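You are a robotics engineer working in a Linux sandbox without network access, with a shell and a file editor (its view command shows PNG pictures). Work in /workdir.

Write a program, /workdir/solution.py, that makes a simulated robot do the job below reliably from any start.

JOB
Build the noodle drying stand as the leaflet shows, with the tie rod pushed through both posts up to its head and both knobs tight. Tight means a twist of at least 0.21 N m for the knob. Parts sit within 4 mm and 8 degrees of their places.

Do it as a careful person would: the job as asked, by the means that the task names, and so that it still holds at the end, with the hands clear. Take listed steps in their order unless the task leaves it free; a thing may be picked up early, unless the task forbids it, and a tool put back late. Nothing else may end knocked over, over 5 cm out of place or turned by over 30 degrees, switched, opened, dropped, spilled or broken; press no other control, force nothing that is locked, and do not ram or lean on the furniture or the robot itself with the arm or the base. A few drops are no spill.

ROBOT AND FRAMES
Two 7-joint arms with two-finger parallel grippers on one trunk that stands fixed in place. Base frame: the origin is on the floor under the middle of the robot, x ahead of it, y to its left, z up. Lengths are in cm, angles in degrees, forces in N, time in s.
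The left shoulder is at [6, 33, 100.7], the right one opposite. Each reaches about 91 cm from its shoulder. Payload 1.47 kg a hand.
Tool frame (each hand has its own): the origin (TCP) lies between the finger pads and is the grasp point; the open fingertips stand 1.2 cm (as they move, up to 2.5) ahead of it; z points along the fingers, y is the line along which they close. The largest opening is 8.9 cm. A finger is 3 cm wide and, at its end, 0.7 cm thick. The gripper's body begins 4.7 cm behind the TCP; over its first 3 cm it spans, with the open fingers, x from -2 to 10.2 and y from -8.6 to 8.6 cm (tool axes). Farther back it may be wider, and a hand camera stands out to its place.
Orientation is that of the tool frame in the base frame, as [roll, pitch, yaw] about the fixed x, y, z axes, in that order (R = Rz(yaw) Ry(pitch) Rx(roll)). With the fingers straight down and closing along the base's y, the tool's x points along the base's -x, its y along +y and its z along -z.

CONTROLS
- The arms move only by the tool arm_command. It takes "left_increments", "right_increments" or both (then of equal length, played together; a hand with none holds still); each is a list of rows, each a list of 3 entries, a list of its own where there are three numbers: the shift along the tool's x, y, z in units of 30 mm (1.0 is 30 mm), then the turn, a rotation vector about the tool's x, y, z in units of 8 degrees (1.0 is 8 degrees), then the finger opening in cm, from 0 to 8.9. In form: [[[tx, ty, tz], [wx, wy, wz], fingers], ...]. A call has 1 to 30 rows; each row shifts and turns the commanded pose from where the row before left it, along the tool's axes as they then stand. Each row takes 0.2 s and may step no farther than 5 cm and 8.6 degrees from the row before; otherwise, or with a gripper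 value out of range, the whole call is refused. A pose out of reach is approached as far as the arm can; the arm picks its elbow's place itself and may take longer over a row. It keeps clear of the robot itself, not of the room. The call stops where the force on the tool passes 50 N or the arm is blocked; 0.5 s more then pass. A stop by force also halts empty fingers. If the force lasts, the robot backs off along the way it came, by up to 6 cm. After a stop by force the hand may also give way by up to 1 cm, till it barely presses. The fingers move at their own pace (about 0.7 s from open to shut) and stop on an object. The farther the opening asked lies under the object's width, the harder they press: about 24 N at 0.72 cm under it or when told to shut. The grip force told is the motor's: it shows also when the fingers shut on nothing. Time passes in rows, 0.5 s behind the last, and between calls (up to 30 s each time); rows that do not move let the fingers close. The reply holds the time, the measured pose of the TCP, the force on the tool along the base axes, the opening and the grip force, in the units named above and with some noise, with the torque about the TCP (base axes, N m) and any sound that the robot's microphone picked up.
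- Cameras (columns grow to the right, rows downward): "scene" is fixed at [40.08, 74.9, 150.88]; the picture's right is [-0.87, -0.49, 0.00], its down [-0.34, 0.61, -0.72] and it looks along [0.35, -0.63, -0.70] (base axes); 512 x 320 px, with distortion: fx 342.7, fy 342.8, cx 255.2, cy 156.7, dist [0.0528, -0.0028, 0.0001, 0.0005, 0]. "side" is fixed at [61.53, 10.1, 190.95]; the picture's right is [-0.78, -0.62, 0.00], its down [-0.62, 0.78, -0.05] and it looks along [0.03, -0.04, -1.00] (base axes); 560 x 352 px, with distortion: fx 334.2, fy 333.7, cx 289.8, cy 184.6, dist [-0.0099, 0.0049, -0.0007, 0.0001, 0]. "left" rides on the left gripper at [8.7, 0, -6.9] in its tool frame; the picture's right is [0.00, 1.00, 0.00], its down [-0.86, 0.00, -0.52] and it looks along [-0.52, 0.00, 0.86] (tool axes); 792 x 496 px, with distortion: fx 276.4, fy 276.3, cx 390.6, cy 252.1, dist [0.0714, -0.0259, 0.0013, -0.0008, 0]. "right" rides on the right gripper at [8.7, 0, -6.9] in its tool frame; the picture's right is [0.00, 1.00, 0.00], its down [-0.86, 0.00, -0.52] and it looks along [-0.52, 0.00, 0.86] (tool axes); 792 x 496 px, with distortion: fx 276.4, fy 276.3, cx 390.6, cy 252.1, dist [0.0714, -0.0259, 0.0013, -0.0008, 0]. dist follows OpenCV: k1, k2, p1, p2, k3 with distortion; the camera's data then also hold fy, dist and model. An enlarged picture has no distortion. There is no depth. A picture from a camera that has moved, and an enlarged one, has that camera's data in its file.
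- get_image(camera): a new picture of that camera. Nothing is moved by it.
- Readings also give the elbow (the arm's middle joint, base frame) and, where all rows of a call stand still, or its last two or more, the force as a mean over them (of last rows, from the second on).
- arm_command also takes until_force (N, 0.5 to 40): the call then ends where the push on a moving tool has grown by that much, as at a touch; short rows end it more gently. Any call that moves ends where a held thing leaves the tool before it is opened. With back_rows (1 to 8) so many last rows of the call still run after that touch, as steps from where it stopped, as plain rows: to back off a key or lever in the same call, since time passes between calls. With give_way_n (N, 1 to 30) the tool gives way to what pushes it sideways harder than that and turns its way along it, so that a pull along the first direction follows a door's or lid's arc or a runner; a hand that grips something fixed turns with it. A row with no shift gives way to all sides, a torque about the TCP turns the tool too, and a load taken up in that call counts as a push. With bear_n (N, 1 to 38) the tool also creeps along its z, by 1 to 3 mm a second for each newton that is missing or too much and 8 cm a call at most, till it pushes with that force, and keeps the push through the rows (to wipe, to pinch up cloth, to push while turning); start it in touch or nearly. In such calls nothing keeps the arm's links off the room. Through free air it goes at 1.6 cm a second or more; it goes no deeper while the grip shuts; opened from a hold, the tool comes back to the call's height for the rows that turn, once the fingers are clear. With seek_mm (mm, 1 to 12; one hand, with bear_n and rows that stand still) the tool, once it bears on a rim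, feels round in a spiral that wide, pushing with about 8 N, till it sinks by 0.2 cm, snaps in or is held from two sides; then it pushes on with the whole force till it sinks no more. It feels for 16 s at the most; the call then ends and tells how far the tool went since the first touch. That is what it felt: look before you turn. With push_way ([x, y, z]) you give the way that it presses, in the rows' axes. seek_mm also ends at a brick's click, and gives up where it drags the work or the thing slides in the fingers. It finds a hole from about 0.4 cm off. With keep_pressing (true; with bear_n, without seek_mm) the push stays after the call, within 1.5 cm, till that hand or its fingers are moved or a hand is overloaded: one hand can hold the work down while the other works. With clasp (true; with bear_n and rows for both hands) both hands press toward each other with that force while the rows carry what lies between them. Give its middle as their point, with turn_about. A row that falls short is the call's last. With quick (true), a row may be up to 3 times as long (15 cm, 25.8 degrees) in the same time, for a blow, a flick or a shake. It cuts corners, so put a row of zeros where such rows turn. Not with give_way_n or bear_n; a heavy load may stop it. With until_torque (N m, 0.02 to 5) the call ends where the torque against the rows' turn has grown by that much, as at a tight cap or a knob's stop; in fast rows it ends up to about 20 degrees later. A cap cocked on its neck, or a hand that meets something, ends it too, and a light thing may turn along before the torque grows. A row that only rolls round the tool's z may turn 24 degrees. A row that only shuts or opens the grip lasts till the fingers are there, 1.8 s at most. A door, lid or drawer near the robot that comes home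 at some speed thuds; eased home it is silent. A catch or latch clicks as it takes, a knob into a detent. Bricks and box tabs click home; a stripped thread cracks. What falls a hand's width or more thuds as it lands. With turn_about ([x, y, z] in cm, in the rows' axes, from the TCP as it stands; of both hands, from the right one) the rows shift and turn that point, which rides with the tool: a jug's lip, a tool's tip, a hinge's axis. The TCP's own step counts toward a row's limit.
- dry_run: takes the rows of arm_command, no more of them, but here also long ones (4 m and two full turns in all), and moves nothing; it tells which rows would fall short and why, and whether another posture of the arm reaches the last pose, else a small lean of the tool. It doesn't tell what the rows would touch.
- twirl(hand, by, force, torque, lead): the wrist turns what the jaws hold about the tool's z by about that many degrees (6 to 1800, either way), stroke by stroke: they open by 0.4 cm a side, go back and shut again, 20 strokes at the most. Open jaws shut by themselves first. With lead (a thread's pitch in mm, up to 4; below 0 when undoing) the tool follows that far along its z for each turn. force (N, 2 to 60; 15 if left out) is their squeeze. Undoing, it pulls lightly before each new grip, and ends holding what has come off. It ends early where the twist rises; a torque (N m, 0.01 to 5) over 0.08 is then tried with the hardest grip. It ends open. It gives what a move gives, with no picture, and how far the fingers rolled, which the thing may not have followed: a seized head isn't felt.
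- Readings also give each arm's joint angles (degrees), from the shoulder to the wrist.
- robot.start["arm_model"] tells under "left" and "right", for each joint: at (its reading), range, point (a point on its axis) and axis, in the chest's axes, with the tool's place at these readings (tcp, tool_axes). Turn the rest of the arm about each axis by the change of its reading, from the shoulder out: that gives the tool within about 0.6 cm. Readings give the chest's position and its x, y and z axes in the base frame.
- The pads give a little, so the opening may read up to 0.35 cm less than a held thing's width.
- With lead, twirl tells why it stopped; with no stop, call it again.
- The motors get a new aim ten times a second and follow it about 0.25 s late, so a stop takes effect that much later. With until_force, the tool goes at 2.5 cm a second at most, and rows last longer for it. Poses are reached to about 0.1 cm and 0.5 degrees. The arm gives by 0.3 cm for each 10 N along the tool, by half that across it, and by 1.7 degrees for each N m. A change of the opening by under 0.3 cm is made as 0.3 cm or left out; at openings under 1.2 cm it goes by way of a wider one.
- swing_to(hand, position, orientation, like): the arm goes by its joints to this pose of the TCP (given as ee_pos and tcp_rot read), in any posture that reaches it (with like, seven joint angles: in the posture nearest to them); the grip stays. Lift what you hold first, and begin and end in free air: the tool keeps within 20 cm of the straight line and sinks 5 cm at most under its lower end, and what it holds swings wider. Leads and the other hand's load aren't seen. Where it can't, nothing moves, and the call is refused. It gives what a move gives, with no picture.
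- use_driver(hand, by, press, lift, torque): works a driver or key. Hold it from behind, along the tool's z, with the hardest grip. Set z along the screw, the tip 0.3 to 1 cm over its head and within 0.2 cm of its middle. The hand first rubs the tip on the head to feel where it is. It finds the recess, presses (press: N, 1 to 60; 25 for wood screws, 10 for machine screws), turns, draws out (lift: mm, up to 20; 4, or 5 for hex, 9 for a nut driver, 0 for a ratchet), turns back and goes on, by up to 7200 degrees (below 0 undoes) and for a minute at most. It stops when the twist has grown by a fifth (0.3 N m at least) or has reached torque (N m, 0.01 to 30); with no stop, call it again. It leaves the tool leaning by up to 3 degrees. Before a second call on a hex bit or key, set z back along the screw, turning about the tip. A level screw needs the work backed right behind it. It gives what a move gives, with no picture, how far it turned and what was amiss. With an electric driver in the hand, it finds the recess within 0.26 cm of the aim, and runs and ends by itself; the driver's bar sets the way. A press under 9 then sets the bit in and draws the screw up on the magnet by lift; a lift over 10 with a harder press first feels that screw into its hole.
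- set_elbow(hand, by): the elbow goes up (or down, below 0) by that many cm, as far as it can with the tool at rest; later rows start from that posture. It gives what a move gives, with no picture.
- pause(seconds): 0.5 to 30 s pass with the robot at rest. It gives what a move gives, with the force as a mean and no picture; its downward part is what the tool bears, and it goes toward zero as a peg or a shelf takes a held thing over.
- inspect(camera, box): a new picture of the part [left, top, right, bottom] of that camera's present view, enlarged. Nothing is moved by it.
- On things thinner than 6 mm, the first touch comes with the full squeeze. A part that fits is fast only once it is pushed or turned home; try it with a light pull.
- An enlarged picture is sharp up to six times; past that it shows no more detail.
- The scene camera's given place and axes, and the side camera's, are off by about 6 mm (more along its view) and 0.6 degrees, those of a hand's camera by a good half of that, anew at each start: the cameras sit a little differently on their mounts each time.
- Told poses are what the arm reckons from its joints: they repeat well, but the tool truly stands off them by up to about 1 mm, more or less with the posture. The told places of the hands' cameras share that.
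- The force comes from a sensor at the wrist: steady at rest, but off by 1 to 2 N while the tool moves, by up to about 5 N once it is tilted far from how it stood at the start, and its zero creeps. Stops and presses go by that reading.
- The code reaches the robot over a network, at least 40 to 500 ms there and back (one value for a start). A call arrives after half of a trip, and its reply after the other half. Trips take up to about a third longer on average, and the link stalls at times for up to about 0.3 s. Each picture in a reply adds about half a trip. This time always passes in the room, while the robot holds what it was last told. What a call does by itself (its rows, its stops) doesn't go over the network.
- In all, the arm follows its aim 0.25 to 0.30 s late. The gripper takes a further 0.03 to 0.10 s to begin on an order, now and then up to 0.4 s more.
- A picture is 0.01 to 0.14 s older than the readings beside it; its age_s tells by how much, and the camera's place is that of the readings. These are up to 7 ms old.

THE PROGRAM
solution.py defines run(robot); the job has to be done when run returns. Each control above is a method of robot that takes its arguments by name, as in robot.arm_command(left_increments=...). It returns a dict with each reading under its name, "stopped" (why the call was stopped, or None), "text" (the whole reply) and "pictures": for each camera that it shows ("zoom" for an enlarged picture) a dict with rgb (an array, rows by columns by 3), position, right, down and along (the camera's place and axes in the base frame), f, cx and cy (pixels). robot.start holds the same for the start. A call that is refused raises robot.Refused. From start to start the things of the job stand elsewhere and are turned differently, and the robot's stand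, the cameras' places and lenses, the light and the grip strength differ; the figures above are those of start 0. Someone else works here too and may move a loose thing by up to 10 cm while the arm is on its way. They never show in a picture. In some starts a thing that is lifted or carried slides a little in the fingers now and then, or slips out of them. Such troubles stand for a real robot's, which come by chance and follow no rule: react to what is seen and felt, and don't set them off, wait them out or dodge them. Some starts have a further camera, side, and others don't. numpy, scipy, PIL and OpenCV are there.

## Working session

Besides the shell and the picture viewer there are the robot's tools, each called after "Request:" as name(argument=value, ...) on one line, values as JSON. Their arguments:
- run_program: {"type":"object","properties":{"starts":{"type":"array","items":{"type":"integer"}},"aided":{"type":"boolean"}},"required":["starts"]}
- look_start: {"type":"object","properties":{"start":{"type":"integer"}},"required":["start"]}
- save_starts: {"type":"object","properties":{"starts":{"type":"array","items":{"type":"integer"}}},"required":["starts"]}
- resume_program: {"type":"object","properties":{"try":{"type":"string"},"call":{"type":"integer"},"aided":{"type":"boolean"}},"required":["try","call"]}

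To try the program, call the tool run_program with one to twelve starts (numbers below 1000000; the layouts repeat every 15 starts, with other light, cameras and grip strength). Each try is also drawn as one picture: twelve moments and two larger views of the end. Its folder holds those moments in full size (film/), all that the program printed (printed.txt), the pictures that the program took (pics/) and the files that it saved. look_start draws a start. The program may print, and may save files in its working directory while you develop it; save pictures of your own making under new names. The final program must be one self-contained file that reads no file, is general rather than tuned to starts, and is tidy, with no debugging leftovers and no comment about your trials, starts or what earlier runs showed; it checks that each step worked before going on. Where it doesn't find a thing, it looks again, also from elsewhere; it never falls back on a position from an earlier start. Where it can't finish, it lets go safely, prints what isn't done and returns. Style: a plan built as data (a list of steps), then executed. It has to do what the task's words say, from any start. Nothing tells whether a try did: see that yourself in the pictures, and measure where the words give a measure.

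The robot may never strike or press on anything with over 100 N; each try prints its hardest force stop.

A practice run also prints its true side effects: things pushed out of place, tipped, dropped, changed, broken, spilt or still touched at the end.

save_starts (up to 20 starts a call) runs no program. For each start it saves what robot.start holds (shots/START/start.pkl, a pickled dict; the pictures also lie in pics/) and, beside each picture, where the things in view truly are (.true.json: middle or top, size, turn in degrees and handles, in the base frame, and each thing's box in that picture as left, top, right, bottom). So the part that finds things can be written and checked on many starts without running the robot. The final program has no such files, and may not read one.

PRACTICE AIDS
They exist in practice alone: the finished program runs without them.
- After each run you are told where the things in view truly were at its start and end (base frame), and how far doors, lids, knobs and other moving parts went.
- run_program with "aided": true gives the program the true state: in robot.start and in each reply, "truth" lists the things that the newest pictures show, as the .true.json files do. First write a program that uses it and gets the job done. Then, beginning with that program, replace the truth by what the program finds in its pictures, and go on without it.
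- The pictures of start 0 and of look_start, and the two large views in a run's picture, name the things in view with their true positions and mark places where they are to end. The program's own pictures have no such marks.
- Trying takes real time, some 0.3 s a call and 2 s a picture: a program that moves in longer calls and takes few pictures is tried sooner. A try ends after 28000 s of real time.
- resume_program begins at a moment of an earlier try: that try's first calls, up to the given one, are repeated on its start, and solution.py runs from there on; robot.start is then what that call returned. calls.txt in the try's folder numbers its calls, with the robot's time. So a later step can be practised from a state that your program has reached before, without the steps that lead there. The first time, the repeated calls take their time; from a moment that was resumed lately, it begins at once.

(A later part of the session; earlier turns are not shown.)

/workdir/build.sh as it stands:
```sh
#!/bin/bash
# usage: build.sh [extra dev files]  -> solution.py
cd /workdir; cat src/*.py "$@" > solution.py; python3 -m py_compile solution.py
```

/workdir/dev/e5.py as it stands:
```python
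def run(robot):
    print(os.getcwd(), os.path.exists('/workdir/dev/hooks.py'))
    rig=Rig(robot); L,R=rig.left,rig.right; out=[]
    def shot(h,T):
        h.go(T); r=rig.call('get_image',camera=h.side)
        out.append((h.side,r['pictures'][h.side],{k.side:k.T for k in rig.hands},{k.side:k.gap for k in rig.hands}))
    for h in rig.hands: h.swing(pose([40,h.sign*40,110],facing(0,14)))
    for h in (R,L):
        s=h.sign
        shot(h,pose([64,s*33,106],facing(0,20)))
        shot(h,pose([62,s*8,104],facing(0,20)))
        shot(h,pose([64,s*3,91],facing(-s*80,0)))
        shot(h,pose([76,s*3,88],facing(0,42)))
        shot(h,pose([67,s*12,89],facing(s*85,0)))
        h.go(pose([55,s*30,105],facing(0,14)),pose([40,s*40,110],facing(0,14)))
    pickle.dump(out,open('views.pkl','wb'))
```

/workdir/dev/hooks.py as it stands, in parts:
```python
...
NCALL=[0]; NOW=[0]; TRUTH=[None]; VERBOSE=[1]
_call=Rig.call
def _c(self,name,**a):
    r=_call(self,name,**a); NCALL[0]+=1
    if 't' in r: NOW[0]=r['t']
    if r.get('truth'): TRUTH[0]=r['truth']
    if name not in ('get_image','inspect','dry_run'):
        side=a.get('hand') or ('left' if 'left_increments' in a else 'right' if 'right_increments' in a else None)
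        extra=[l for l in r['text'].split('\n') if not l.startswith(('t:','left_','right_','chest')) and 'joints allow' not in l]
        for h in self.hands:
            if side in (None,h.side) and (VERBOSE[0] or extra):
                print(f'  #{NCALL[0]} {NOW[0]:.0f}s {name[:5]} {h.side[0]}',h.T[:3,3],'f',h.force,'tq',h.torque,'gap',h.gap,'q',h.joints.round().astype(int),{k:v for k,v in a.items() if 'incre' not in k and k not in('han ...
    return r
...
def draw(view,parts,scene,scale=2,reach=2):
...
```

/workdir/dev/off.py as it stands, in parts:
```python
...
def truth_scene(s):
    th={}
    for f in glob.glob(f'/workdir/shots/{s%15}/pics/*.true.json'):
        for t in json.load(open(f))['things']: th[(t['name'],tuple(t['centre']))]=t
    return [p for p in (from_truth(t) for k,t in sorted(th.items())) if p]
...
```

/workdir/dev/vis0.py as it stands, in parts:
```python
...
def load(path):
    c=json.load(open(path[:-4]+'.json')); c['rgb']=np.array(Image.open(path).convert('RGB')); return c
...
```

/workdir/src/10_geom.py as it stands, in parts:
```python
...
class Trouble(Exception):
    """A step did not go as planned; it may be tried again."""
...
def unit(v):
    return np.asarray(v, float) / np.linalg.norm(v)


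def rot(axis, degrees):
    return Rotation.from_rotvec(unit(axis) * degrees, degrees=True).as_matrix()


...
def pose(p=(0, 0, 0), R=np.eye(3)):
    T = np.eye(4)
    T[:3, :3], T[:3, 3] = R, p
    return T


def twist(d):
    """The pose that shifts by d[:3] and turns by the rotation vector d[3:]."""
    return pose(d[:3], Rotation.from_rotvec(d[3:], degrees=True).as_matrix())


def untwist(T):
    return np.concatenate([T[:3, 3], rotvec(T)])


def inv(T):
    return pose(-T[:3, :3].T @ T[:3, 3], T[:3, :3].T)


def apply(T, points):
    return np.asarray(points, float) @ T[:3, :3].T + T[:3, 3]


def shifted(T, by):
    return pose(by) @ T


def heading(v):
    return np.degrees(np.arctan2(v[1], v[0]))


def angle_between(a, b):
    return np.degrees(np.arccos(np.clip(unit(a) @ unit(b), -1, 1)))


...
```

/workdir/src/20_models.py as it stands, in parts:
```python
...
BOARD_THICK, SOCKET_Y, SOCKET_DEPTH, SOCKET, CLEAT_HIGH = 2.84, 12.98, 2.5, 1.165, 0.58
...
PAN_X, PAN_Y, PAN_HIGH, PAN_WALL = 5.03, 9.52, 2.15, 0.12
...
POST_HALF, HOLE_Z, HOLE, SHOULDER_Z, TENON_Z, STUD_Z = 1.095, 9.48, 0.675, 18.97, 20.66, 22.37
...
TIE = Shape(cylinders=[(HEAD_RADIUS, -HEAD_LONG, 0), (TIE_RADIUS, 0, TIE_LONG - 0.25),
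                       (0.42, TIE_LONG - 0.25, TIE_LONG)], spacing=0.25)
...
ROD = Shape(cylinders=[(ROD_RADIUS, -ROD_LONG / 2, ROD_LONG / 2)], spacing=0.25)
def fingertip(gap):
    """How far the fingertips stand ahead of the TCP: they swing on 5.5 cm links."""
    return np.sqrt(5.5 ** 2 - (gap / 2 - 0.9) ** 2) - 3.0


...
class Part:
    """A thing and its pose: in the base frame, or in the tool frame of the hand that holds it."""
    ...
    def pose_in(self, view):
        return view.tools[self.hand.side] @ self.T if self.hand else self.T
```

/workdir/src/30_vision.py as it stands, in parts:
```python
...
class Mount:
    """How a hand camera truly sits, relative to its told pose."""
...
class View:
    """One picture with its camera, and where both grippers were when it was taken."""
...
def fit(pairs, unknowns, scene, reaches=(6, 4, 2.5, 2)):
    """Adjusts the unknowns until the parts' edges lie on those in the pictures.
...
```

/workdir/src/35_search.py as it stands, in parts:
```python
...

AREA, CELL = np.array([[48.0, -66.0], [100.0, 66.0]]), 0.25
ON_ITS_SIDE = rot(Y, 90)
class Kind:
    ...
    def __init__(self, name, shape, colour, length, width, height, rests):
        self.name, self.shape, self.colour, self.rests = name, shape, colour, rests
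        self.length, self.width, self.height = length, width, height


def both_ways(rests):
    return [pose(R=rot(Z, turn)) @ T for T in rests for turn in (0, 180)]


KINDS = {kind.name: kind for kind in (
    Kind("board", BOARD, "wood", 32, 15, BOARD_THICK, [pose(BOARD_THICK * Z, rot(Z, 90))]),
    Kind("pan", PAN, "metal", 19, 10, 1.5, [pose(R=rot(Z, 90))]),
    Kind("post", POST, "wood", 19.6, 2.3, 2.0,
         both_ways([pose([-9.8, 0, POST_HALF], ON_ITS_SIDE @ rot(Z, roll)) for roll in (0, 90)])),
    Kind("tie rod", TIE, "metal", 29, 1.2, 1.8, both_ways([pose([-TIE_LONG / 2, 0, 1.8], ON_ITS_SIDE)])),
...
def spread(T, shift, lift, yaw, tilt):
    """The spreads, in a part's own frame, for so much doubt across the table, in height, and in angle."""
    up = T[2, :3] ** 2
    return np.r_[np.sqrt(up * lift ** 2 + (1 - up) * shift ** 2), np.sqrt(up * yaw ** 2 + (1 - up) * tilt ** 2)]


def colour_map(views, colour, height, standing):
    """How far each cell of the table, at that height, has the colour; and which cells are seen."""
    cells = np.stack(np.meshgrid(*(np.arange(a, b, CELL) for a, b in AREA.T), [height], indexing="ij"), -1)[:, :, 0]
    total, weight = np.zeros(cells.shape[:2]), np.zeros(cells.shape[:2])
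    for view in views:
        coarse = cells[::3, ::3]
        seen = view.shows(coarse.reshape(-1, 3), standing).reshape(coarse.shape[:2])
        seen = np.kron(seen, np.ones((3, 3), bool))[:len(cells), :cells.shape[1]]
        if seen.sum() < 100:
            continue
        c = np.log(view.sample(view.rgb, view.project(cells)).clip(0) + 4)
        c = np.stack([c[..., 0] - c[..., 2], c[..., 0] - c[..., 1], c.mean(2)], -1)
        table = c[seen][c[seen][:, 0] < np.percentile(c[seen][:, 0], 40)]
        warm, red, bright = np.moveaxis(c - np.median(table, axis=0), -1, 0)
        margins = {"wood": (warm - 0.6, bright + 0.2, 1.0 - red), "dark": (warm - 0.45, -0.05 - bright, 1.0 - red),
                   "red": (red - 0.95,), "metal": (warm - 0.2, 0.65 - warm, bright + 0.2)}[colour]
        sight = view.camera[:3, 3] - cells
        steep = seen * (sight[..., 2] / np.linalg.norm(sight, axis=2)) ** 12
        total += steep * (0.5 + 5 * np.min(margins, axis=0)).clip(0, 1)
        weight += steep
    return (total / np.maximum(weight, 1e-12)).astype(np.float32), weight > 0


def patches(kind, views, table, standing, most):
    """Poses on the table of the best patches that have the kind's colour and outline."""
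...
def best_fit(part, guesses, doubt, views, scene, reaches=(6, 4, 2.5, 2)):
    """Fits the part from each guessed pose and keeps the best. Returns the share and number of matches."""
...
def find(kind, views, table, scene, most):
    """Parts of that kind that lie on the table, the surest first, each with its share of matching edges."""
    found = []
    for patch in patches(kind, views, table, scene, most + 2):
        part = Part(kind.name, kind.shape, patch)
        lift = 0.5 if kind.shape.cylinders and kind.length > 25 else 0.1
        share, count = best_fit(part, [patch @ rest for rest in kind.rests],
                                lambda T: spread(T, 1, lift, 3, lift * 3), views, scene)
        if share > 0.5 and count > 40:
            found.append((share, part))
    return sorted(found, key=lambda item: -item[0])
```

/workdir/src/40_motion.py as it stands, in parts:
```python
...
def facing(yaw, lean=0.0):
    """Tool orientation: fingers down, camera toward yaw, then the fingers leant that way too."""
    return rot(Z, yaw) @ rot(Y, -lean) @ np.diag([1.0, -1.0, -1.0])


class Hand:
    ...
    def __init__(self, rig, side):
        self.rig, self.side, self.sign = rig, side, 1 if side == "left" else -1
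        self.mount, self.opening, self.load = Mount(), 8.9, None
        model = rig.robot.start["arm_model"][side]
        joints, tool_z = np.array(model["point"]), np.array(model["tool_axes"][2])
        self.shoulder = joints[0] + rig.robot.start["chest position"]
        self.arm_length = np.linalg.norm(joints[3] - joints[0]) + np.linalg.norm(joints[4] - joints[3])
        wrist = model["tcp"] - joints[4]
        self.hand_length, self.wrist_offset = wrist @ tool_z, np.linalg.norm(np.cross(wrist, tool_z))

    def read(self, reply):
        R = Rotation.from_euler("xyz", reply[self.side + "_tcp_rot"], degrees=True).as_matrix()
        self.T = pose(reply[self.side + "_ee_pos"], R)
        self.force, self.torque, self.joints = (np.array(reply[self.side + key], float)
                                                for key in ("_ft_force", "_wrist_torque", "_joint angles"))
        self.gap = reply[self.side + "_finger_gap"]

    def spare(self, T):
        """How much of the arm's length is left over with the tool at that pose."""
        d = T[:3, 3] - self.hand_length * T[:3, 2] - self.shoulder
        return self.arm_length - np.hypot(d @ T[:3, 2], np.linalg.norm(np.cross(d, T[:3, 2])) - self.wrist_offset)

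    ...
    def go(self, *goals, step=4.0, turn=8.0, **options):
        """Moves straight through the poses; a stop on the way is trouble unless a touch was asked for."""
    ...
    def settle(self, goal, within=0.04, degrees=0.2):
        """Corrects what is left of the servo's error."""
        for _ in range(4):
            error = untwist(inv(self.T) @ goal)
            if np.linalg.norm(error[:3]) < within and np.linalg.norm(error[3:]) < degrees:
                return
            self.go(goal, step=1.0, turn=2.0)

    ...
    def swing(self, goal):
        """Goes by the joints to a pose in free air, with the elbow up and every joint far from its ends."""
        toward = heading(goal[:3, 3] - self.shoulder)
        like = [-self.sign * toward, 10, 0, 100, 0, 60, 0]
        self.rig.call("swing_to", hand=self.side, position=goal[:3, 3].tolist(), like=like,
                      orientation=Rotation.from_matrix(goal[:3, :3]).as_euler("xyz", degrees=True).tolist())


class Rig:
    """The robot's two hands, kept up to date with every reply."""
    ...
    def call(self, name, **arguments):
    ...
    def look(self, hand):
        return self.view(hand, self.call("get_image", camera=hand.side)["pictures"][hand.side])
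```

Request:
run_program(starts=[0,21])

```text
start 0: the program ran to its end; ended at 50 s after 24 calls; force stops 0; side effects: none; picture: runs/007_start0/film.png
truly, at the start (base frame, cm): base board middle [70.9, 2.5, 75.7], turned -87.0 degrees; post middle [67.5, -19.5, 75.1], turned -87.0 degrees; notched bar middle [79.6, -29.6, 75.0], turned -86.0 degrees; post middle [70.1, -24.3, 75.1], turned -91.0 degrees; notched bar middle [74.7, -34.6, 75.0], turned -89.0 degrees; tie rod middle [71.9, -44.0, 75.8], turned -99.0 degrees; drying rod middle [73.2, 44.5, 75.8], turned -97.0 degrees; drying rod middle [72.6, 40.4, 75.8], turned -97.0 degrees; drying rod middle [72.1, 36.3, 75.8], turned -97.0 degrees; drying rod middle [71.5, 32.0, 75.8], turned -97.0 degrees; drying rod middle [71.0, 27.9, 75.8], turned -97.0 degrees; drying rod middle [70.4, 23.7, 75.8], turned -97.0 degrees; flour pan middle [86.5, 4.2, 75.1], turned -89.0 degrees; knob middle [59.0, 15.1, 75.1], turned -80.0 degrees; knob middle [56.8, -1.3, 75.1], turned -95.0 degrees
truly, at the end (base frame, cm): base board middle [70.9, 2.5, 75.7], turned -87.0 degrees; post middle [67.5, -19.5, 75.1], turned -87.0 degrees; notched bar middle [79.6, -29.6, 75.0], turned -86.0 degrees; post middle [70.1, -24.3, 75.1], turned -91.0 degrees; notched bar middle [74.7, -34.6, 75.0], turned -89.0 degrees; tie rod middle [71.9, -44.0, 75.8], turned -99.0 degrees; drying rod middle [73.2, 44.5, 75.8], turned -97.0 degrees; drying rod middle [72.6, 40.4, 75.8], turned -97.0 degrees; drying rod middle [72.1, 36.3, 75.8], turned -97.0 degrees; drying rod middle [71.5, 32.0, 75.8], turned -97.0 degrees; drying rod middle [71.0, 27.9, 75.8], turned -97.0 degrees; drying rod middle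 [70.4, 23.7, 75.8], turned -97.0 degrees; flour pan middle [86.5, 4.2, 75.1], turned -89.0 degrees; knob middle [59.0, 15.1, 75.1], turned -80.0 degrees; knob middle [56.8, -1.3, 75.1], turned -95.0 degrees
/workdir/runs/007_start0 True
  #1 4s swing l [ 40.02  39.97 109.99] f [ 0.5 -0.3 -0.2] tq [0.05 0.07 0.02] gap 8.9 q [-12 -37  -1 132   3  71 -14]   
  #2 7s swing r [ 39.97 -40.02 109.98] f [ 0.1 -0.1 -0.3] tq [0.01 0.   0.01] gap 8.9 q [-12 -37  -1 132   2  72 -13]   
  #3 10s arm_c r [ 63.97 -32.93 106.13] f [-0.1  0.   0. ] tq [-0.01 -0.02  0.  ] gap 8.9 q [ -7   4   8 103  -1  53   0]   
  #5 13s arm_c r [ 62.07  -8.06 103.95] f [ 0.2 -0.2  0. ] tq [0.02 0.03 0.01] gap 8.9 q [ 11  13  17  95 -16  55  35]   
  #7 16s arm_c r [64.09 -2.99 91.02] f [ 0.4 -0.1  0.6] tq [0.01 0.04 0.  ] gap 8.9 q [  8  43  30  69 -21  72 -43]   
  #9 19s arm_c r [75.91 -2.96 87.98] f [-0.2  0.2  0.3] tq [-0.02  0.01 -0.01] gap 8.9 q [ 34  44 -13  85 -34  17  57]   
  #11 23s arm_c r [ 67.01 -11.95  88.98] f [ 0.2 -0.2  0.2] tq [0.02 0.02 0.  ] gap 8.9 q [ 26  39 -11  75   7  67 100]   
  #13 28s arm_c r [ 40.06 -39.87 109.97] f [ 0.  -0.1  0.2] tq [0.01 0.01 0.01] gap 8.9 q [  9 -39 -16 131  -9  72  -2]   
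  #14 31s arm_c l [ 63.9   33.19 106.07] f [ 0.8 -0.5  0.1] tq [0.08 0.12 0.03] gap 8.9 q [ -8   4   8 103  -1  53   0]   
  #16 34s arm_c l [ 62.15   7.93 103.94] f [ 0.3 -0.1 -0.3] tq [0.03 0.04 0.02] gap 8.9 q [ 11  14  18  95 -16  56  35]   
  #18 38s arm_c l [64.01  2.85 91.03] f [ 0.5  0.2 -0.1] tq [-0.03  0.08  0.  ] gap 8.9 q [ 10  43  28  69 -20  73 -43]   
  #20 41s arm_c l [76.05  3.09 88.09] f [ 0.2 -0.3 -0.2] tq [0.06 0.01 0.05] gap 8.9 q [ 34  44 -14  85 -34  16  57]   
  #22 45s arm_c l [67.01 11.91 88.95] f [ 0.1 -0.5 -0.2] tq [0.07 0.03 0.  ] gap 8.9 q [ 26  39 -11  74   8  67 100]   
  #24 50s arm_c l [ 40.18  39.99 110.1 ] f [ 0.1 -0.2 -0.4] tq [0.03 0.   0.01] gap 8.9 q [  9 -38 -16 131  -9  72  -3]

start 21: the program ran to its end; ended at 51 s after 24 calls; force stops 0; side effects: none; picture: runs/007_start21/film.png
truly, at the start (base frame, cm): base board middle [70.6, 1.9, 75.7], turned -94.0 degrees; post middle [65.4, -21.5, 75.1], turned -88.0 degrees; notched bar middle [70.8, -31.5, 75.0], turned -90.0 degrees; post middle [71.8, -26.5, 75.1], turned -92.0 degrees; notched bar middle [68.8, -36.8, 75.0], turned -90.0 degrees; tie rod middle [73.6, -43.6, 75.8], turned -83.0 degrees; drying rod middle [76.9, 46.3, 75.8], turned -89.0 degrees; drying rod middle [77.0, 42.2, 75.8], turned -89.0 degrees; drying rod middle [77.1, 38.0, 75.8], turned -89.0 degrees; drying rod middle [77.1, 33.7, 75.8], turned -89.0 degrees; drying rod middle [77.2, 29.6, 75.8], turned -89.0 degrees; drying rod middle [77.2, 25.3, 75.8], turned -89.0 degrees; flour pan middle [86.6, -5.8, 75.1], turned -86.0 degrees; knob middle [57.5, 5.1, 75.1], turned -85.0 degrees; knob middle [56.6, -7.2, 75.1], turned -56.0 degrees
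truly, at the end (base frame, cm): base board middle [70.6, 1.9, 75.7], turned -94.0 degrees; post middle [65.4, -21.5, 75.1], turned -88.0 degrees; notched bar middle [70.8, -31.5, 75.0], turned -90.0 degrees; post middle [71.8, -26.5, 75.1], turned -92.0 degrees; notched bar middle [68.8, -36.8, 75.0], turned -90.0 degrees; tie rod middle [73.6, -43.6, 75.8], turned -83.0 degrees; drying rod middle [76.9, 46.3, 75.8], turned -89.0 degrees; drying rod middle [77.0, 42.2, 75.8], turned -89.0 degrees; drying rod middle [77.1, 38.0, 75.8], turned -89.0 degrees; drying rod middle [77.1, 33.7, 75.8], turned -89.0 degrees; drying rod middle [77.2, 29.6, 75.8], turned -89.0 degrees; drying rod middle [77.2, 25.3, 75.8], turned -89.0 degrees; flour pan middle [86.6, -5.8, 75.1], turned -86.0 degrees; knob middle [57.5, 5.1, 75.1], turned -85.0 degrees; knob middle [56.6, -7.2, 75.1], turned -56.0 degrees
/workdir/runs/007_start21 True
  #1 4s swing l [ 39.98  40.   109.98] f [ 0.  -0.4 -0.2] tq [ 0.05 -0.01  0.03] gap 8.88 q [-12 -37  -1 132   3  71 -14]   
  #2 7s swing r [ 39.99 -40.03 110.04] f [-0.1  0.2  0. ] tq [-0.03  0.   -0.01] gap 8.88 q [-14 -37   0 132   4  71 -15]   
  #3 10s arm_c r [ 63.96 -33.08 105.99] f [-0.1  0.3  0. ] tq [-0.03 -0.02 -0.01] gap 8.88 q [-10   4  10 103  -1  53   1]   
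  #5 13s arm_c r [ 61.79  -7.86 103.9 ] f [0.1 0.5 0.2] tq [-0.06  0.04 -0.01] gap 8.88 q [ 10  13  20  96 -17  55  35]   
  #7 17s arm_c r [64.15 -3.01 91.  ] f [-0.1 -0.1 -0.2] tq [ 0.04 -0.01  0.02] gap 8.88 q [  9  43  29  69 -20  72 -42]   
  #9 21s arm_c r [75.98 -2.98 87.86] f [0.  0.6 0.4] tq [-0.06  0.04 -0.06] gap 8.88 q [ 35  44 -14  85 -32  17  56]   
  #11 25s arm_c r [ 67.   -11.96  89.07] f [-0.1  0.2 -0.1] tq [-0.01  0.    0.01] gap 8.88 q [ 25  39  -9  74   7  67 100]   
  #13 30s arm_c r [ 40.01 -40.03 109.92] f [0.1 0.2 0.2] tq [-0.01  0.02  0.  ] gap 8.88 q [  8 -39 -15 132  -9  72  -3]   
  #14 32s arm_c l [ 64.13  33.07 105.88] f [ 0.1 -0.4 -0.1] tq [ 0.04 -0.02  0.03] gap 8.88 q [ -8   5   8 103  -1  53   1]   
  #16 35s arm_c l [ 61.92   8.04 104.03] f [0.4 0.1 0.4] tq [0.   0.05 0.02] gap 8.88 q [ 11  13  18  95 -16  56  35]   
  #18 38s arm_c l [63.97  2.95 91.02] f [ 0.   0.1 -0.4] tq [-0.03  0.01  0.  ] gap 8.88 q [ 10  43  28  69 -19  72 -43]   
  #20 42s arm_c l [75.99  3.07 88.06] f [ 0.1 -0.2 -0.3] tq [ 0.02 -0.03  0.06] gap 8.88 q [ 34  44 -13  85 -35  17  58]   
  #22 46s arm_c l [67.03 11.98 89.06] f [0.4 0.2 0. ] tq [-0.03  0.06  0.01] gap 8.88 q [ 26  39 -10  74   7  67 100]   
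  #24 51s arm_c l [ 40.05  39.99 109.96] f [ 0.2 -0.2  0. ] tq [0.04 0.02 0.02] gap 8.88 q [  9 -38 -16 131  -9  72  -3]
```

```bash
cd /workdir; python3 - <<'EOF'
s=open('dev/hooks.py').read()
s=s.replace("_call=Rig.call","LOG=open('log.txt','w',buffering=1)\ndef log(*a): print(*a,file=LOG)\n_call=Rig.call").replace("                print(f'  #","                log(f'  #")
open('dev/hooks.py','w').write(s)
EOF
cat > dev/t_find.py <<'EOF'
exec(open('/workdir/dev/off.py').read())
import pickle,time
NM={'board':'base board','pan':'flour pan','bar':'notched bar','rod':'drying rod'}
for d in sys.argv[1:]:
    s=int(d.split('start')[-1].strip('/')); tr=truth_scene(s)
    M={'left':Mount(),'right':Mount()}
    V=[View(p,M[h],t,g) for h,p,t,g in pickle.load(open(d+'/views.pkl','rb'))]
    t0=time.time()
    f=find(KINDS['board'],[V[1]],74,[],1); print(d,'board',[(round(a,2),untwist(p.T)) for a,p in f])
    board=f[0][1]
    unk={M['left']:[.4]*6,M['right']:[.4]*6,board:[1,1,.5,0,0,3]}
    Vb=V[1:5]+V[6:]
    fit([(v,board) for v in Vb],unk,[],(12,8,6,4))
    for v in Vb: unk[v]=[.03,.03,.03,.04,.04,.04]
    q=fit([(v,board) for v in Vb],unk,[],(4,2.5,2))
    print('  cal',q,untwist(M['left'].T),untwist(M['right'].T),untwist(board.T),'true',tr[0].T[:3,3])
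    for m in M.values(): m.margin=.15
    table=board.T[2,3]-BOARD_THICK
    for k,n,vs in (('pan',1,[1,6]),('post',2,[0,1]),('tie rod',1,[0]),('bar',2,[0]),('knob',2,[1,6]),('rod',6,[5])):
        f=find(KINDS[k],[V[i] for i in vs],table,[board],n)
        out=[]
        for a,p in f:
            t=min((t for t in tr if t.name==NM.get(k,k)),key=lambda t:np.linalg.norm(t.T[:3,3]-p.T[:3,3]))
            ax=2 if k in('post','tie rod','rod','knob') else 0
            an=angle_between(t.T[:3,ax],p.T[:3,ax]); 
            if k in ('rod','bar','pan'): an=min(an,180-an)
            out.append('%.2f/%.2fcm/%.1f'%(a,np.linalg.norm(t.T[:3,3]-p.T[:3,3]),an)+(' ROLL' if k=='post' and abs(p.T[2,1])>.5 else ''))
        print('  ',k,'OK' if len(f)==n else 'COUNT',out)
    print('  time %.1f'%(time.time()-t0))
EOF
python3 dev/t_find.py runs/007_start0 runs/007_start21
```

```text
runs/007_start0 board [(np.float64(0.9), array([70.59 ,  2.698, 76.979,  0.156,  0.087,  3.364]))]
  cal (np.float64(0.9272433306386418), 2294) [-0.289  0.113  0.576  0.191  0.134 -0.033] [ 0.096 -0.263  0.031 -0.069  0.091  0.283] [70.839  2.472 76.9    0.156  0.087  3.102] true [70.9   2.5  76.84]
   pan OK ['0.98/0.18cm/0.1']
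   post COUNT ['0.93/0.12cm/0.2', '0.88/0.13cm/0.2', '0.52/58.91cm/169.2 ROLL']
   tie rod OK ['0.65/0.43cm/1.7']
   bar OK ['0.89/0.12cm/0.1', '0.88/0.12cm/0.2']
   knob COUNT []
   rod COUNT ['1.00/0.12cm/0.8', '1.00/0.17cm/0.7', '1.00/0.19cm/0.7', '1.00/0.12cm/0.8', '1.00/0.16cm/0.6', '0.99/0.18cm/0.5', '0.88/42.42cm/10.5']
  time 4.4
runs/007_start21 board [(np.float64(0.91), array([ 70.321,   1.932,  76.328,   0.286,   0.316, 176.   ]))]
  cal (np.float64(0.9012789768185452), 2255) [-0.185 -0.15  -0.381 -0.278  0.055 -0.226] [ 0.013  0.088 -0.565  0.229  0.036  0.288] [ 70.565   1.862  76.859   0.285   0.316 175.707] true [70.6   1.8  76.84]
   pan OK ['0.99/0.23cm/0.4']
   post OK ['0.94/0.08cm/0.4', '0.80/0.06cm/0.1']
   tie rod OK ['0.64/0.58cm/1.3']
   bar OK ['0.89/0.12cm/0.0', '0.86/0.10cm/0.0']
   knob COUNT []
   rod OK ['1.00/0.71cm/0.3', '1.00/0.49cm/0.5', '1.00/0.71cm/0.2', '1.00/0.35cm/0.5', '1.00/0.79cm/0.1', '0.97/0.72cm/0.2']
  time 4.1
```

```bash
cd /workdir; cat > /tmp/m.py <<'EOF'
exec(open('/workdir/dev/off.py').read())
import pickle
M={'left':Mount(),'right':Mount()}
V=[View(p,M[h],t,g) for h,p,t,g in pickle.load(open('runs/007_start21/views.pkl','rb'))]
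ims=[]
for col in ('wood','dark','red','metal'):
    s,seen=colour_map([V[i] for i in (0,1,5,6)],col,75.5,[])
    ims.append((np.where(seen,s,.3)*255).astype(np.uint8))
im=np.vstack([np.hstack(ims[:2]),np.hstack(ims[2:])])
im=np.dstack([im]*3)
a=np.hstack([V[0].rgb[:,130:658],V[5].rgb[:,130:658]]).astype(np.uint8)
Image.fromarray(np.vstack([im,a[:,:im.shape[1]]])).save('pics/a.png')
print([untwist(T) for T in patches(KINDS['knob'],[V[1]],74,[],4)])
EOF
python3 /tmp/m.py
```

```text
[array([57.5 ,  4.75, 74.  ,  0.  ,  0.  ,  0.  ])]
```

View /workdir/pics/a.png

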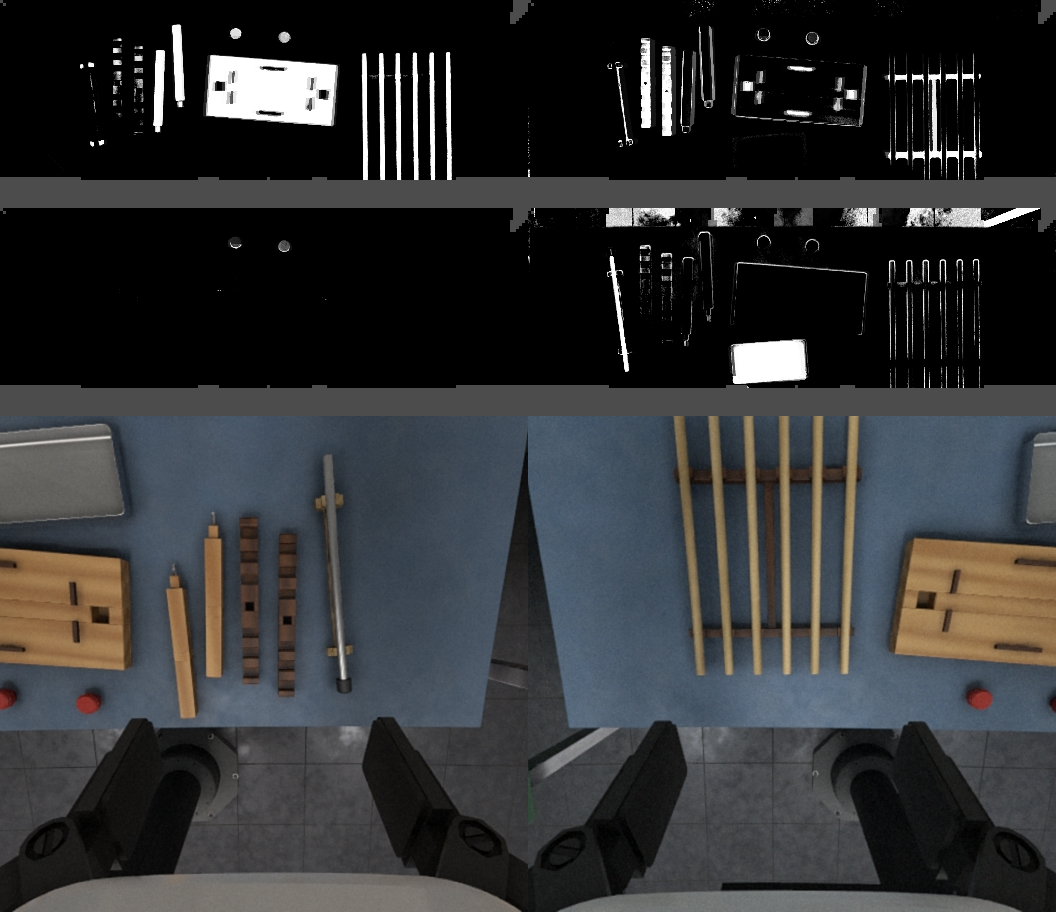

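```bash
cd /workdir; python3 - <<'EOF'
s=open('src/35_search.py').read()
s=s.replace("[[48.0, -66.0], [100.0, 66.0]]","[[51.0, -66.0], [100.0, 66.0]]")
s=s.replace('''(warm - 0.6, bright + 0.2, 1.0 - red), "dark": (warm - 0.45, -0.05 - bright, 1.0 - red),
                   "red": (red - 0.95,)''','''(warm - 0.6, bright + 0.2, 0.72 - red), "dark": (warm - 0.45, -0.05 - bright, 0.85 - red),
                   "red": (red - 0.72,)''')
s=s.replace('''        lift = 0.5 if kind.shape.cylinders and kind.length > 25 else 0.1
        share, count = best_fit(part, [patch @ rest for rest in kind.rests],
                                lambda T: spread(T, 1, lift, 3, lift * 3), views, scene)
''','''        share, count = best_fit(part, [patch @ rest for rest in kind.rests], kind.doubt, views, scene)
''')
s=s.replace('''        self.length, self.width, self.height = length, width, height
''','''        self.length, self.width, self.height = length, width, height

    def doubt(self, T):
        """Rods lie in holders, so that their height and slope are open too."""
        return spread(T, 1, 0.3, 3, 1) if self.shape in (TIE, ROD) else spread(T, 1, 0.05, 3, 0)
''')
open('src/35_search.py','w').write(s)
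EOF
cat > src/50_job.py <<'EOF'

# ---------------------------------------------------------------- the workplace

TABLE_GUESS = 74.0
KIT = {"pan": 1, "post": 2, "tie rod": 1, "bar": 2, "knob": 2, "rod": 6}
VIEW_DOUBT = [0.05, 0.05, 0.05, 0.06, 0.06, 0.06]


def home(hand):
    return pose([42, hand.sign * 38, 110], facing(0, 20))


def overview(hand, y):
    return pose([63, hand.sign * y, 107], facing(0, 28))


class Job:
    """The robot, and what is known of the board, the parts built onto it and those still loose."""

    def __init__(self, robot):
        self.rig = Rig(robot)
        self.left, self.right = self.rig.hands
        self.table, self.board, self.built, self.loose = TABLE_GUESS, None, {}, []

    def other(self, hand):
        return self.left if hand is self.right else self.right

    @property
    def stand(self):
        return [self.board] + list(self.built.values())

    @property
    def scene(self):
        return self.stand + self.loose + [hand.load for hand in self.rig.hands if hand.load]

    def on_board(self, x, y, z, R=np.eye(3)):
        return self.board.T @ pose([x, y, z], R)

    def look_from(self, hand, T):
        hand.go(T)
        return self.rig.look(hand)

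    def withdraw(self, hand):
        """Takes the hand up and back to its place beside the table."""
        above = shifted(hand.T, max(0, self.table + 34 - hand.T[2, 3]) * Z)
        above[0, 3] = min(above[0, 3], 62)
        hand.go(above, home(hand))

    # -- looking

    def survey(self):
        """Finds the board, calibrates both hand cameras on it, and finds the loose parts."""
        for hand in self.rig.hands:
            hand.swing(home(hand))
        wide, close = [], []
        for hand in self.rig.hands:
            wide += [self.look_from(hand, overview(hand, y)) for y in (33, 8)]
            if self.board is None:
                self.find_board(wide)
            centre, s = self.board.T[:3, 3], hand.sign
            close += [wide[-1]] + [self.look_from(hand, pose(centre + offset, R)) for offset, R in (
                ([-7, s * 5, 15], facing(-s * 80)), ([5, s * 3, 12], facing(0, 44)),
                ([-4, s * 13, 13], facing(s * 85)))]
            self.withdraw(hand)
        unknowns = {self.board: [1, 1, 1, 0, 0, 3], self.left.mount: [0.4] * 6, self.right.mount: [0.4] * 6}
        pairs = [(view, self.board) for view in close]
        fit(pairs, unknowns, [], (12, 8, 6, 4))
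        share, _ = fit(pairs, {**unknowns, **{view: np.multiply(VIEW_DOUBT, 0.6) for view in close}}, [], (4, 2.5, 2))
        if share < 0.75:
            self.board = None
            raise Trouble("the pictures of the board do not agree")
        self.table = self.board.T[2, 3] - BOARD_THICK
        for hand in self.rig.hands:
            hand.mount.margin = 0.15
        for name in KIT:
            self.take_stock(name, wide)

    def find_board(self, views):
        found = find(KINDS["board"], views, self.table, [], 1)
        if not found:
            raise Trouble("the board is not in sight")
        self.board = found[0][1]
        if self.board.T[0, 0] < 0:
            self.board.T = self.board.T @ pose(R=rot(Z, 180))

    def take_stock(self, name, views):
        """Notes anew where the loose parts of that kind lie."""
        self.loose = [part for part in self.loose if part.name != name]
        wanted = KIT[name] - sum(part.name == name for part in self.scene)
        self.loose += [part for _, part in find(KINDS[name], views, self.table, self.stand, wanted)[:wanted]]

    def watch_from_side(self, hand):
        """Sets a free hand where its camera sees the whole stand from its end."""
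        T = self.on_board(-10, hand.sign * 34, 23, facing(-hand.sign * 68, 60))
        if np.linalg.norm(hand.T[:3, 3] - T[:3, 3]) > 2:
            hand.go(T)

    def follow_stand(self, views, own=None):
        """Measures the board anew in the views, and moves what is built on it along."""
        before = self.board.T.copy()
        unknowns = {self.board: [0.3, 0.3, 0.05, 0, 0, 0.5], **{view: VIEW_DOUBT for view in views if view is not own}}
        share, count = fit([(view, self.board) for view in views], unknowns, self.scene)
        if share < 0.6:
            self.board.T = before
            raise Trouble("the board is no longer where it was")
        for part in self.built.values():
            part.T = self.board.T @ inv(before) @ part.T

    # -- handling

    def choose(self, name, key):
        parts = [part for part in self.loose if part.name == name]
        if not parts:
            raise Trouble(f"no loose {name} is in sight")
        return min(parts, key=key)

    def reachable(self, hand, poses, spare=1.2):
        """The first of the poses that the arm reaches with some length to spare."""
        for T in poses:
            if hand.spare(T) > spare:
                return T
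        raise Trouble(f"out of the {hand.side} hand's reach")

    def pick(self, hand, part, grasp, width, margin=0.8):
        """Takes a loose part. grasp(part) gives the tool's pose; the part is measured twice on the way in."""
        kind, views = KINDS[part.name], []
        hand.opening = min(8.9, width + 2 * margin + 2)
        for back in (11, 4):
            goal = grasp(part)
            goal = shifted(goal, back * (0.6 * Z - 0.4 * goal[:3, 2]) - back * 0.3 * unit(goal[:3, 3] - hand.shoulder))
            if back == 4:
                goal, hand.opening = shifted(grasp(part), back * Z), width + 2 * margin
            views.append(self.look_from(hand, goal))
            guesses = [part.T] + [shifted(part.T, d * part.T[:3, 2]) for d in (-0.6, 0.6)]
            share, count = best_fit(part, guesses, kind.doubt, views, self.scene, (8, 5, 3, 2))
            note("pick", part, share, count, views, self.scene)
            if share < 0.55 or count < 40:
                raise Trouble(f"the {part.name} is not where it was")
        goal = grasp(part)
        hand.go(shifted(goal, 3 * Z))
        if hand.go(goal, step=1.0, until_force=6)["stopped"] and hand.T[2, 3] > goal[2, 3] + 0.3:
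            raise Trouble(f"the fingers met something on their way to the {part.name}")
        hand.settle(goal, 0.08, 0.4)
        hand.grip(0)
        if abs(hand.gap - width + 0.12) > 0.35:
            raise Trouble(f"the fingers did not close on the {part.name}")
        self.loose.remove(part)
        part.T, part.hand, hand.load = inv(hand.T) @ part.T, hand, part

    def measure_load(self, hand, views, doubt=(0.5, 0.05, 0.5, 0.5, 3, 0.5)):
        """Measures how the held part sits in the fingers; it may have slid or turned between the pads."""
        part = hand.load
        grip = pose(part.T[:3, 3] * 0)
        guesses = [twist([x, 0, z, 0, turn, 0]) @ part.T for x, z, turn in (
            (0, 0, 0), (0.7, 0, 0), (-0.7, 0, 0), (0, 0.7, 0), (0, -0.7, 0), (0, 0, 4), (0, 0, -4))]
        before = part.T
        share, count = best_fit(part, guesses, lambda T: [0.5, 0.5, 0.5, 3, 3, 3], views, self.scene, (8, 5, 3, 2))
        note("load", part, share, count, views, self.scene, untwist(part.T @ inv(before)))
        if share < 0.5 or count < 40:
            raise Trouble(f"the {part.name} is not seen in the fingers")

    def aim(self, hand, target, watcher=None):
        """Brings the held part to the pose target(), by what the cameras show of it and of the stand."""
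        for _ in range(3):
            hand.go(target() @ inv(hand.load.T))
            views = [self.rig.look(h) for h in (hand, watcher) if h]
            self.follow_stand(views, views[0])
            self.measure_load(hand, views)
            error = untwist(inv(target()) @ hand.T @ hand.load.T)
            note("aim error", error)
            if np.linalg.norm(error[:3]) < 0.5 and np.linalg.norm(error[3:]) < 2:
                break
        hand.settle(target() @ inv(hand.load.T))

    def let_go(self, hand, name, margin=0.6):
        part = hand.load
        part.T, part.hand, hand.load = hand.T @ part.T, None, None
        self.built[name] = part
        hand.grip(hand.gap + 2 * margin)
        return part


def note(*things):
    pass

EOF
cat > src/60_steps.py <<'EOF'

# ---------------------------------------------------------------- the leaflet's steps

def pinch(point, yaw, lean, gap, floor):
    """The tool's pose with the lowest corner of its fingertips over the point, at the height floor."""
    R = facing(yaw, lean)
    corner = R @ [-1.5 * np.sign(lean) * min(abs(lean) / 15, 1), 0, fingertip(gap)]
    drop = fingertip(gap) * np.cos(np.radians(lean)) + 1.5 * abs(np.sin(np.radians(lean)))
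    return pose([point[0] - corner[0], point[1] - corner[1], floor + drop], R)


def ahead(direction):
    """The heading of a line, taken the way that leads away from the robot."""
    return heading(direction if direction[0] > 0 else -direction)


def set_pan(job):
    """The pan is taken by one end wall and set between the cleats."""
    pan = job.choose("pan", lambda part: 0)
    if pan.T[0, 0] < 0:
        pan.T = pan.T @ pose(R=rot(Z, 180))
    hand = job.left if pan.T[1, 3] > 0 else job.right
    watcher = job.other(hand)

    def grasp(part):
        wall = apply(part.T, [0, hand.sign * (PAN_Y - PAN_WALL / 2), 0])
        return job.reachable(hand, [pinch(wall, ahead(part.T[:3, 0]), lean, 0.1, job.table + 0.3)
                                    for lean in range(45, 66, 5)])

    job.watch_from_side(watcher)
    job.pick(hand, pan, grasp, PAN_WALL)
    hand.go(shifted(hand.T, 6 * Z - 1.5 * X), step=2)
    job.aim(hand, lambda: job.on_board(0, 0, 1.5), watcher)
    hand.go(job.on_board(0, 0, -0.4) @ inv(pan.T), step=0.3, until_force=4)
    note("pan seated", untwist(inv(job.board.T) @ hand.T @ pan.T))
    job.let_go(hand, "pan", 0.4)
    hand.go(shifted(hand.T, 5 * Z), step=2)
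    job.withdraw(hand)


def stand_post(job, end):
    """A post is taken by the faces with the cross hole, turned upright and put into its socket."""
    hand, watcher = job.right, job.left
    post = job.choose("post", lambda part: -part.T[1, 3])
    if post.T[2, 0] > 0:
        post.T = post.T @ pose(R=rot(Z, 180))

    def grasp(part):
        return job.reachable(hand, [pinch(apply(part.T, [0, 0, 12]), heading(part.T[:3, 2]), lean, 2.2, job.table + 0.3)
                                    for lean in range(0, 31, 5)])

    job.watch_from_side(watcher)
    job.pick(hand, post, grasp, 2 * POST_HALF, 0.55)
    lifted = shifted(hand.T, 8 * Z - 2 * X)
    upright = job.on_board(0, end * SOCKET_Y, 5) @ inv(post.T)
    turned = pose([upright[0, 3] - 4, lifted[1, 3], upright[2, 3]], upright[:3, :3])
    hand.go(shifted(hand.T, 3 * Z), lifted, turned, upright, step=3, turn=6)
    job.aim(hand, lambda: job.on_board(0, end * SOCKET_Y, 0.8), watcher)
    hand.go(job.on_board(0, end * SOCKET_Y, -SOCKET_DEPTH - 0.5) @ inv(post.T), step=0.3, until_force=8)
    note("post seated", untwist(inv(job.board.T) @ hand.T @ post.T))
    job.rig.call("pause", seconds=0.5)
    hand.go(shifted(hand.T, -0.6 * Z), step=0.2, until_force=20)
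    note("post seated", untwist(inv(job.board.T) @ hand.T @ post.T))
    job.let_go(hand, ("post", end))
    hand.go(shifted(hand.T, -7 * hand.T[:3, 2]), step=2)
    views = [job.rig.look(h) for h in (hand, watcher)]
    job.follow_stand(views, views[0])
    share, count = fit([(view, post) for view in views], {post: [0.2, 0.2, 0.2, 2, 2, 2]}, job.scene)
    note("post stands", post, share, count, views, job.scene, untwist(inv(job.board.T) @ post.T))
    job.withdraw(hand)

EOF
cat > src/90_plan.py <<'EOF'

# ---------------------------------------------------------------- the plan

PLAN = [("look over the table", Job.survey),
        ("flour pan", set_pan),
        ("left post", stand_post, 1),
        ("right post", stand_post, -1)]


def run(robot):
    job = Job(robot)
    for name, step, *arguments in PLAN:
        step(job, *arguments)
EOF
cat > dev/devrun.py <<'EOF'

def note(*things):
    txt=[]; part=views=scene=None
    for t in things:
        if isinstance(t,Part): part=t; txt.append(t.name)
        elif isinstance(t,list) and t and isinstance(t[0],View): views=t
        elif isinstance(t,list) and t and isinstance(t[0],Part): scene=t
        elif isinstance(t,float): txt.append('%.2f'%t)
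        else: txt.append(str(t))
    if part is not None and TRUTH[0] and views:
        T=part.pose_in(views[-1]); mid={'post':[0,0,11.2],'tie rod':[0,0,13.6],'bar':[0,0,1],'knob':[0,0,1.1],'pan':[0,0,1.1],'board':[0,0,-1.1]}.get(part.name,[0,0,0])
        c=apply(T,mid); tt=min(TRUTH[0],key=lambda t:np.linalg.norm(np.array(t['centre'])-c))
        txt.append(f"| est-true {c-tt['centre']} {tt['name']} yaw {tt['yaw']} tilt {tt['tilt']}")
    log('*',*txt)
    if views and part is not None and SNAPS:
        Image.fromarray(np.vstack([draw(v,[part]+scene[:1],scene) for v in views[-2:]])).save(f'dbg_{NCALL[0]:03d}_{str(things[0]).replace(" ","_")}.jpg',quality=85)
def save_state(job,i):
    parts=job.scene; idx={id(p):k for k,p in enumerate(parts)}
    st=dict(table=job.table,parts=[(p.name,p.T,p.hand.side if p.hand else None) for p in parts],built={k:idx[id(p)] for k,p in job.built.items()},loose=[idx[id(p)] for p in job.loose],
            hands={h.side:(h.mount.T,h.mount.margin,h.opening) for h in job.rig.hands},ncall=NCALL[0],next=i+1,arm_model=job.rig.robot.start['arm_model'],chest=job.rig.robot.start['chest position'])
    pickle.dump(st,open(f'state_{i+1:02d}.pkl','wb'))
def load_state(robot,path):
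    st=pickle.load(open(path,'rb')); robot.start.setdefault('arm_model',st['arm_model']); robot.start.setdefault('chest position',st['chest'])
    job=Job(robot); H={h.side:h for h in job.rig.hands}; parts=[]
    for n,T,h in st['parts']:
        p=Part(n,KINDS[n].shape,T); parts.append(p)
        if h: p.hand=H[h]; H[h].load=p
    job.table=st['table']; job.board=parts[0]; job.built={k:parts[i] for k,i in st['built'].items()}; job.loose=[parts[i] for i in st['loose']]
    for s,(T,m,o) in st['hands'].items(): H[s].mount.T=T; H[s].mount.margin=m; H[s].opening=o
    NCALL[0]=st['ncall']
    return job,st['next']
def run(robot):
    job,first=(Job(robot),0) if not RESUME else load_state(robot,RESUME)
    for i,(name,step,*arguments) in enumerate(PLAN):
        if i<first or i>=STOP: continue
        log('=====',i,name,'from call',NCALL[0]); print('step',i,name,'from call',NCALL[0])
        try: step(job,*arguments)
        except Exception:
            print(traceback.format_exc()[-700:]); log(traceback.format_exc()); return
        save_state(job,i)
    print('end at call',NCALL[0])
EOF
cat > dbuild.sh <<'EOF'
#!/bin/bash
# usage: dbuild.sh [state file to resume or -] [stop step] [snaps 0/1] [extra file]
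cd /workdir; R=None; [ -n "$1" ] && [ "$1" != "-" ] && R="'/workdir/$1'"
echo "RESUME=$R; STOP=${2:-99}; SNAPS=${3:-1}" > /tmp/cfg.py
./build.sh /tmp/cfg.py dev/hooks.py dev/devrun.py $4
EOF
chmod +x dbuild.sh; ./dbuild.sh
```

```text
(no output)
```

Request:
run_program(starts=[0], aided=true)

```text
start 0: the program ran to its end; ended at 107 s after 64 calls; force stops 0; side effects: none; picture: runs/008_start0/film.png
truly, at the start (base frame, cm): base board middle [70.9, 2.5, 75.7], turned -87.0 degrees; post middle [67.5, -19.5, 75.1], turned -87.0 degrees; notched bar middle [79.6, -29.6, 75.0], turned -86.0 degrees; post middle [70.1, -24.3, 75.1], turned -91.0 degrees; notched bar middle [74.7, -34.6, 75.0], turned -89.0 degrees; tie rod middle [71.9, -44.0, 75.8], turned -99.0 degrees; drying rod middle [73.2, 44.5, 75.8], turned -97.0 degrees; drying rod middle [72.6, 40.4, 75.8], turned -97.0 degrees; drying rod middle [72.1, 36.3, 75.8], turned -97.0 degrees; drying rod middle [71.5, 32.0, 75.8], turned -97.0 degrees; drying rod middle [71.0, 27.9, 75.8], turned -97.0 degrees; drying rod middle [70.4, 23.7, 75.8], turned -97.0 degrees; flour pan middle [86.5, 4.2, 75.1], turned -89.0 degrees; knob middle [59.0, 15.1, 75.1], turned -80.0 degrees; knob middle [56.8, -1.3, 75.1], turned -95.0 degrees
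truly, at the end (base frame, cm): base board middle [70.9, 2.5, 75.7], turned -87.0 degrees; post middle [65.8, -19.6, 75.1], turned -86.0 degrees; notched bar middle [79.6, -29.6, 75.0], turned -86.0 degrees; post middle [70.1, -24.3, 75.1], turned -91.0 degrees; notched bar middle [74.7, -34.6, 75.0], turned -89.0 degrees; tie rod middle [71.9, -44.0, 75.8], turned -99.0 degrees; drying rod middle [73.2, 44.5, 75.8], turned -97.0 degrees; drying rod middle [72.6, 40.4, 75.8], turned -97.0 degrees; drying rod middle [72.1, 36.3, 75.8], turned -97.0 degrees; drying rod middle [71.5, 32.0, 75.8], turned -97.0 degrees; drying rod middle [71.0, 27.9, 75.8], turned -97.0 degrees; drying rod middle [70.4, 23.7, 75.8], turned -97.0 degrees; flour pan middle [71.5, 1.6, 78.5], turned -86.0 degrees; knob middle [59.0, 15.1, 75.1], turned -80.0 degrees; knob middle [56.8, -1.3, 75.1], turned -95.0 degrees; rod prop middle [72.5, -44.1, 74.9], turned -99.0 degrees
step 0 look over the table from call 0
step 1 flour pan from call 24
step 2 left post from call 54
Traceback (most recent call last):
  File "solution.py", line 917, in run
    try: step(job,*arguments)
         ~~~~^^^^^^^^^^^^^^^^
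  File "solution.py", line 820, in stand_post
    hand.go(shifted(hand.T, 3 * Z), lifted, turned, upright, step=3, turn=6)
    ~~~~~~~^^^^^^^^^^^^^^^^^^^^^^^^^^^^^^^^^^^^^^^^^^^^^^^^^^^^^^^^^^^^^^^^^
  File "solution.py", line 528, in go
    raise Trouble(f"the {self.side} hand was stopped: {reply['stopped']}")
<run_path>.Trouble: the right hand was stopped: stopped in row 6 (right hand): the held thing left the tool; the commanded pose is now the measured one
```

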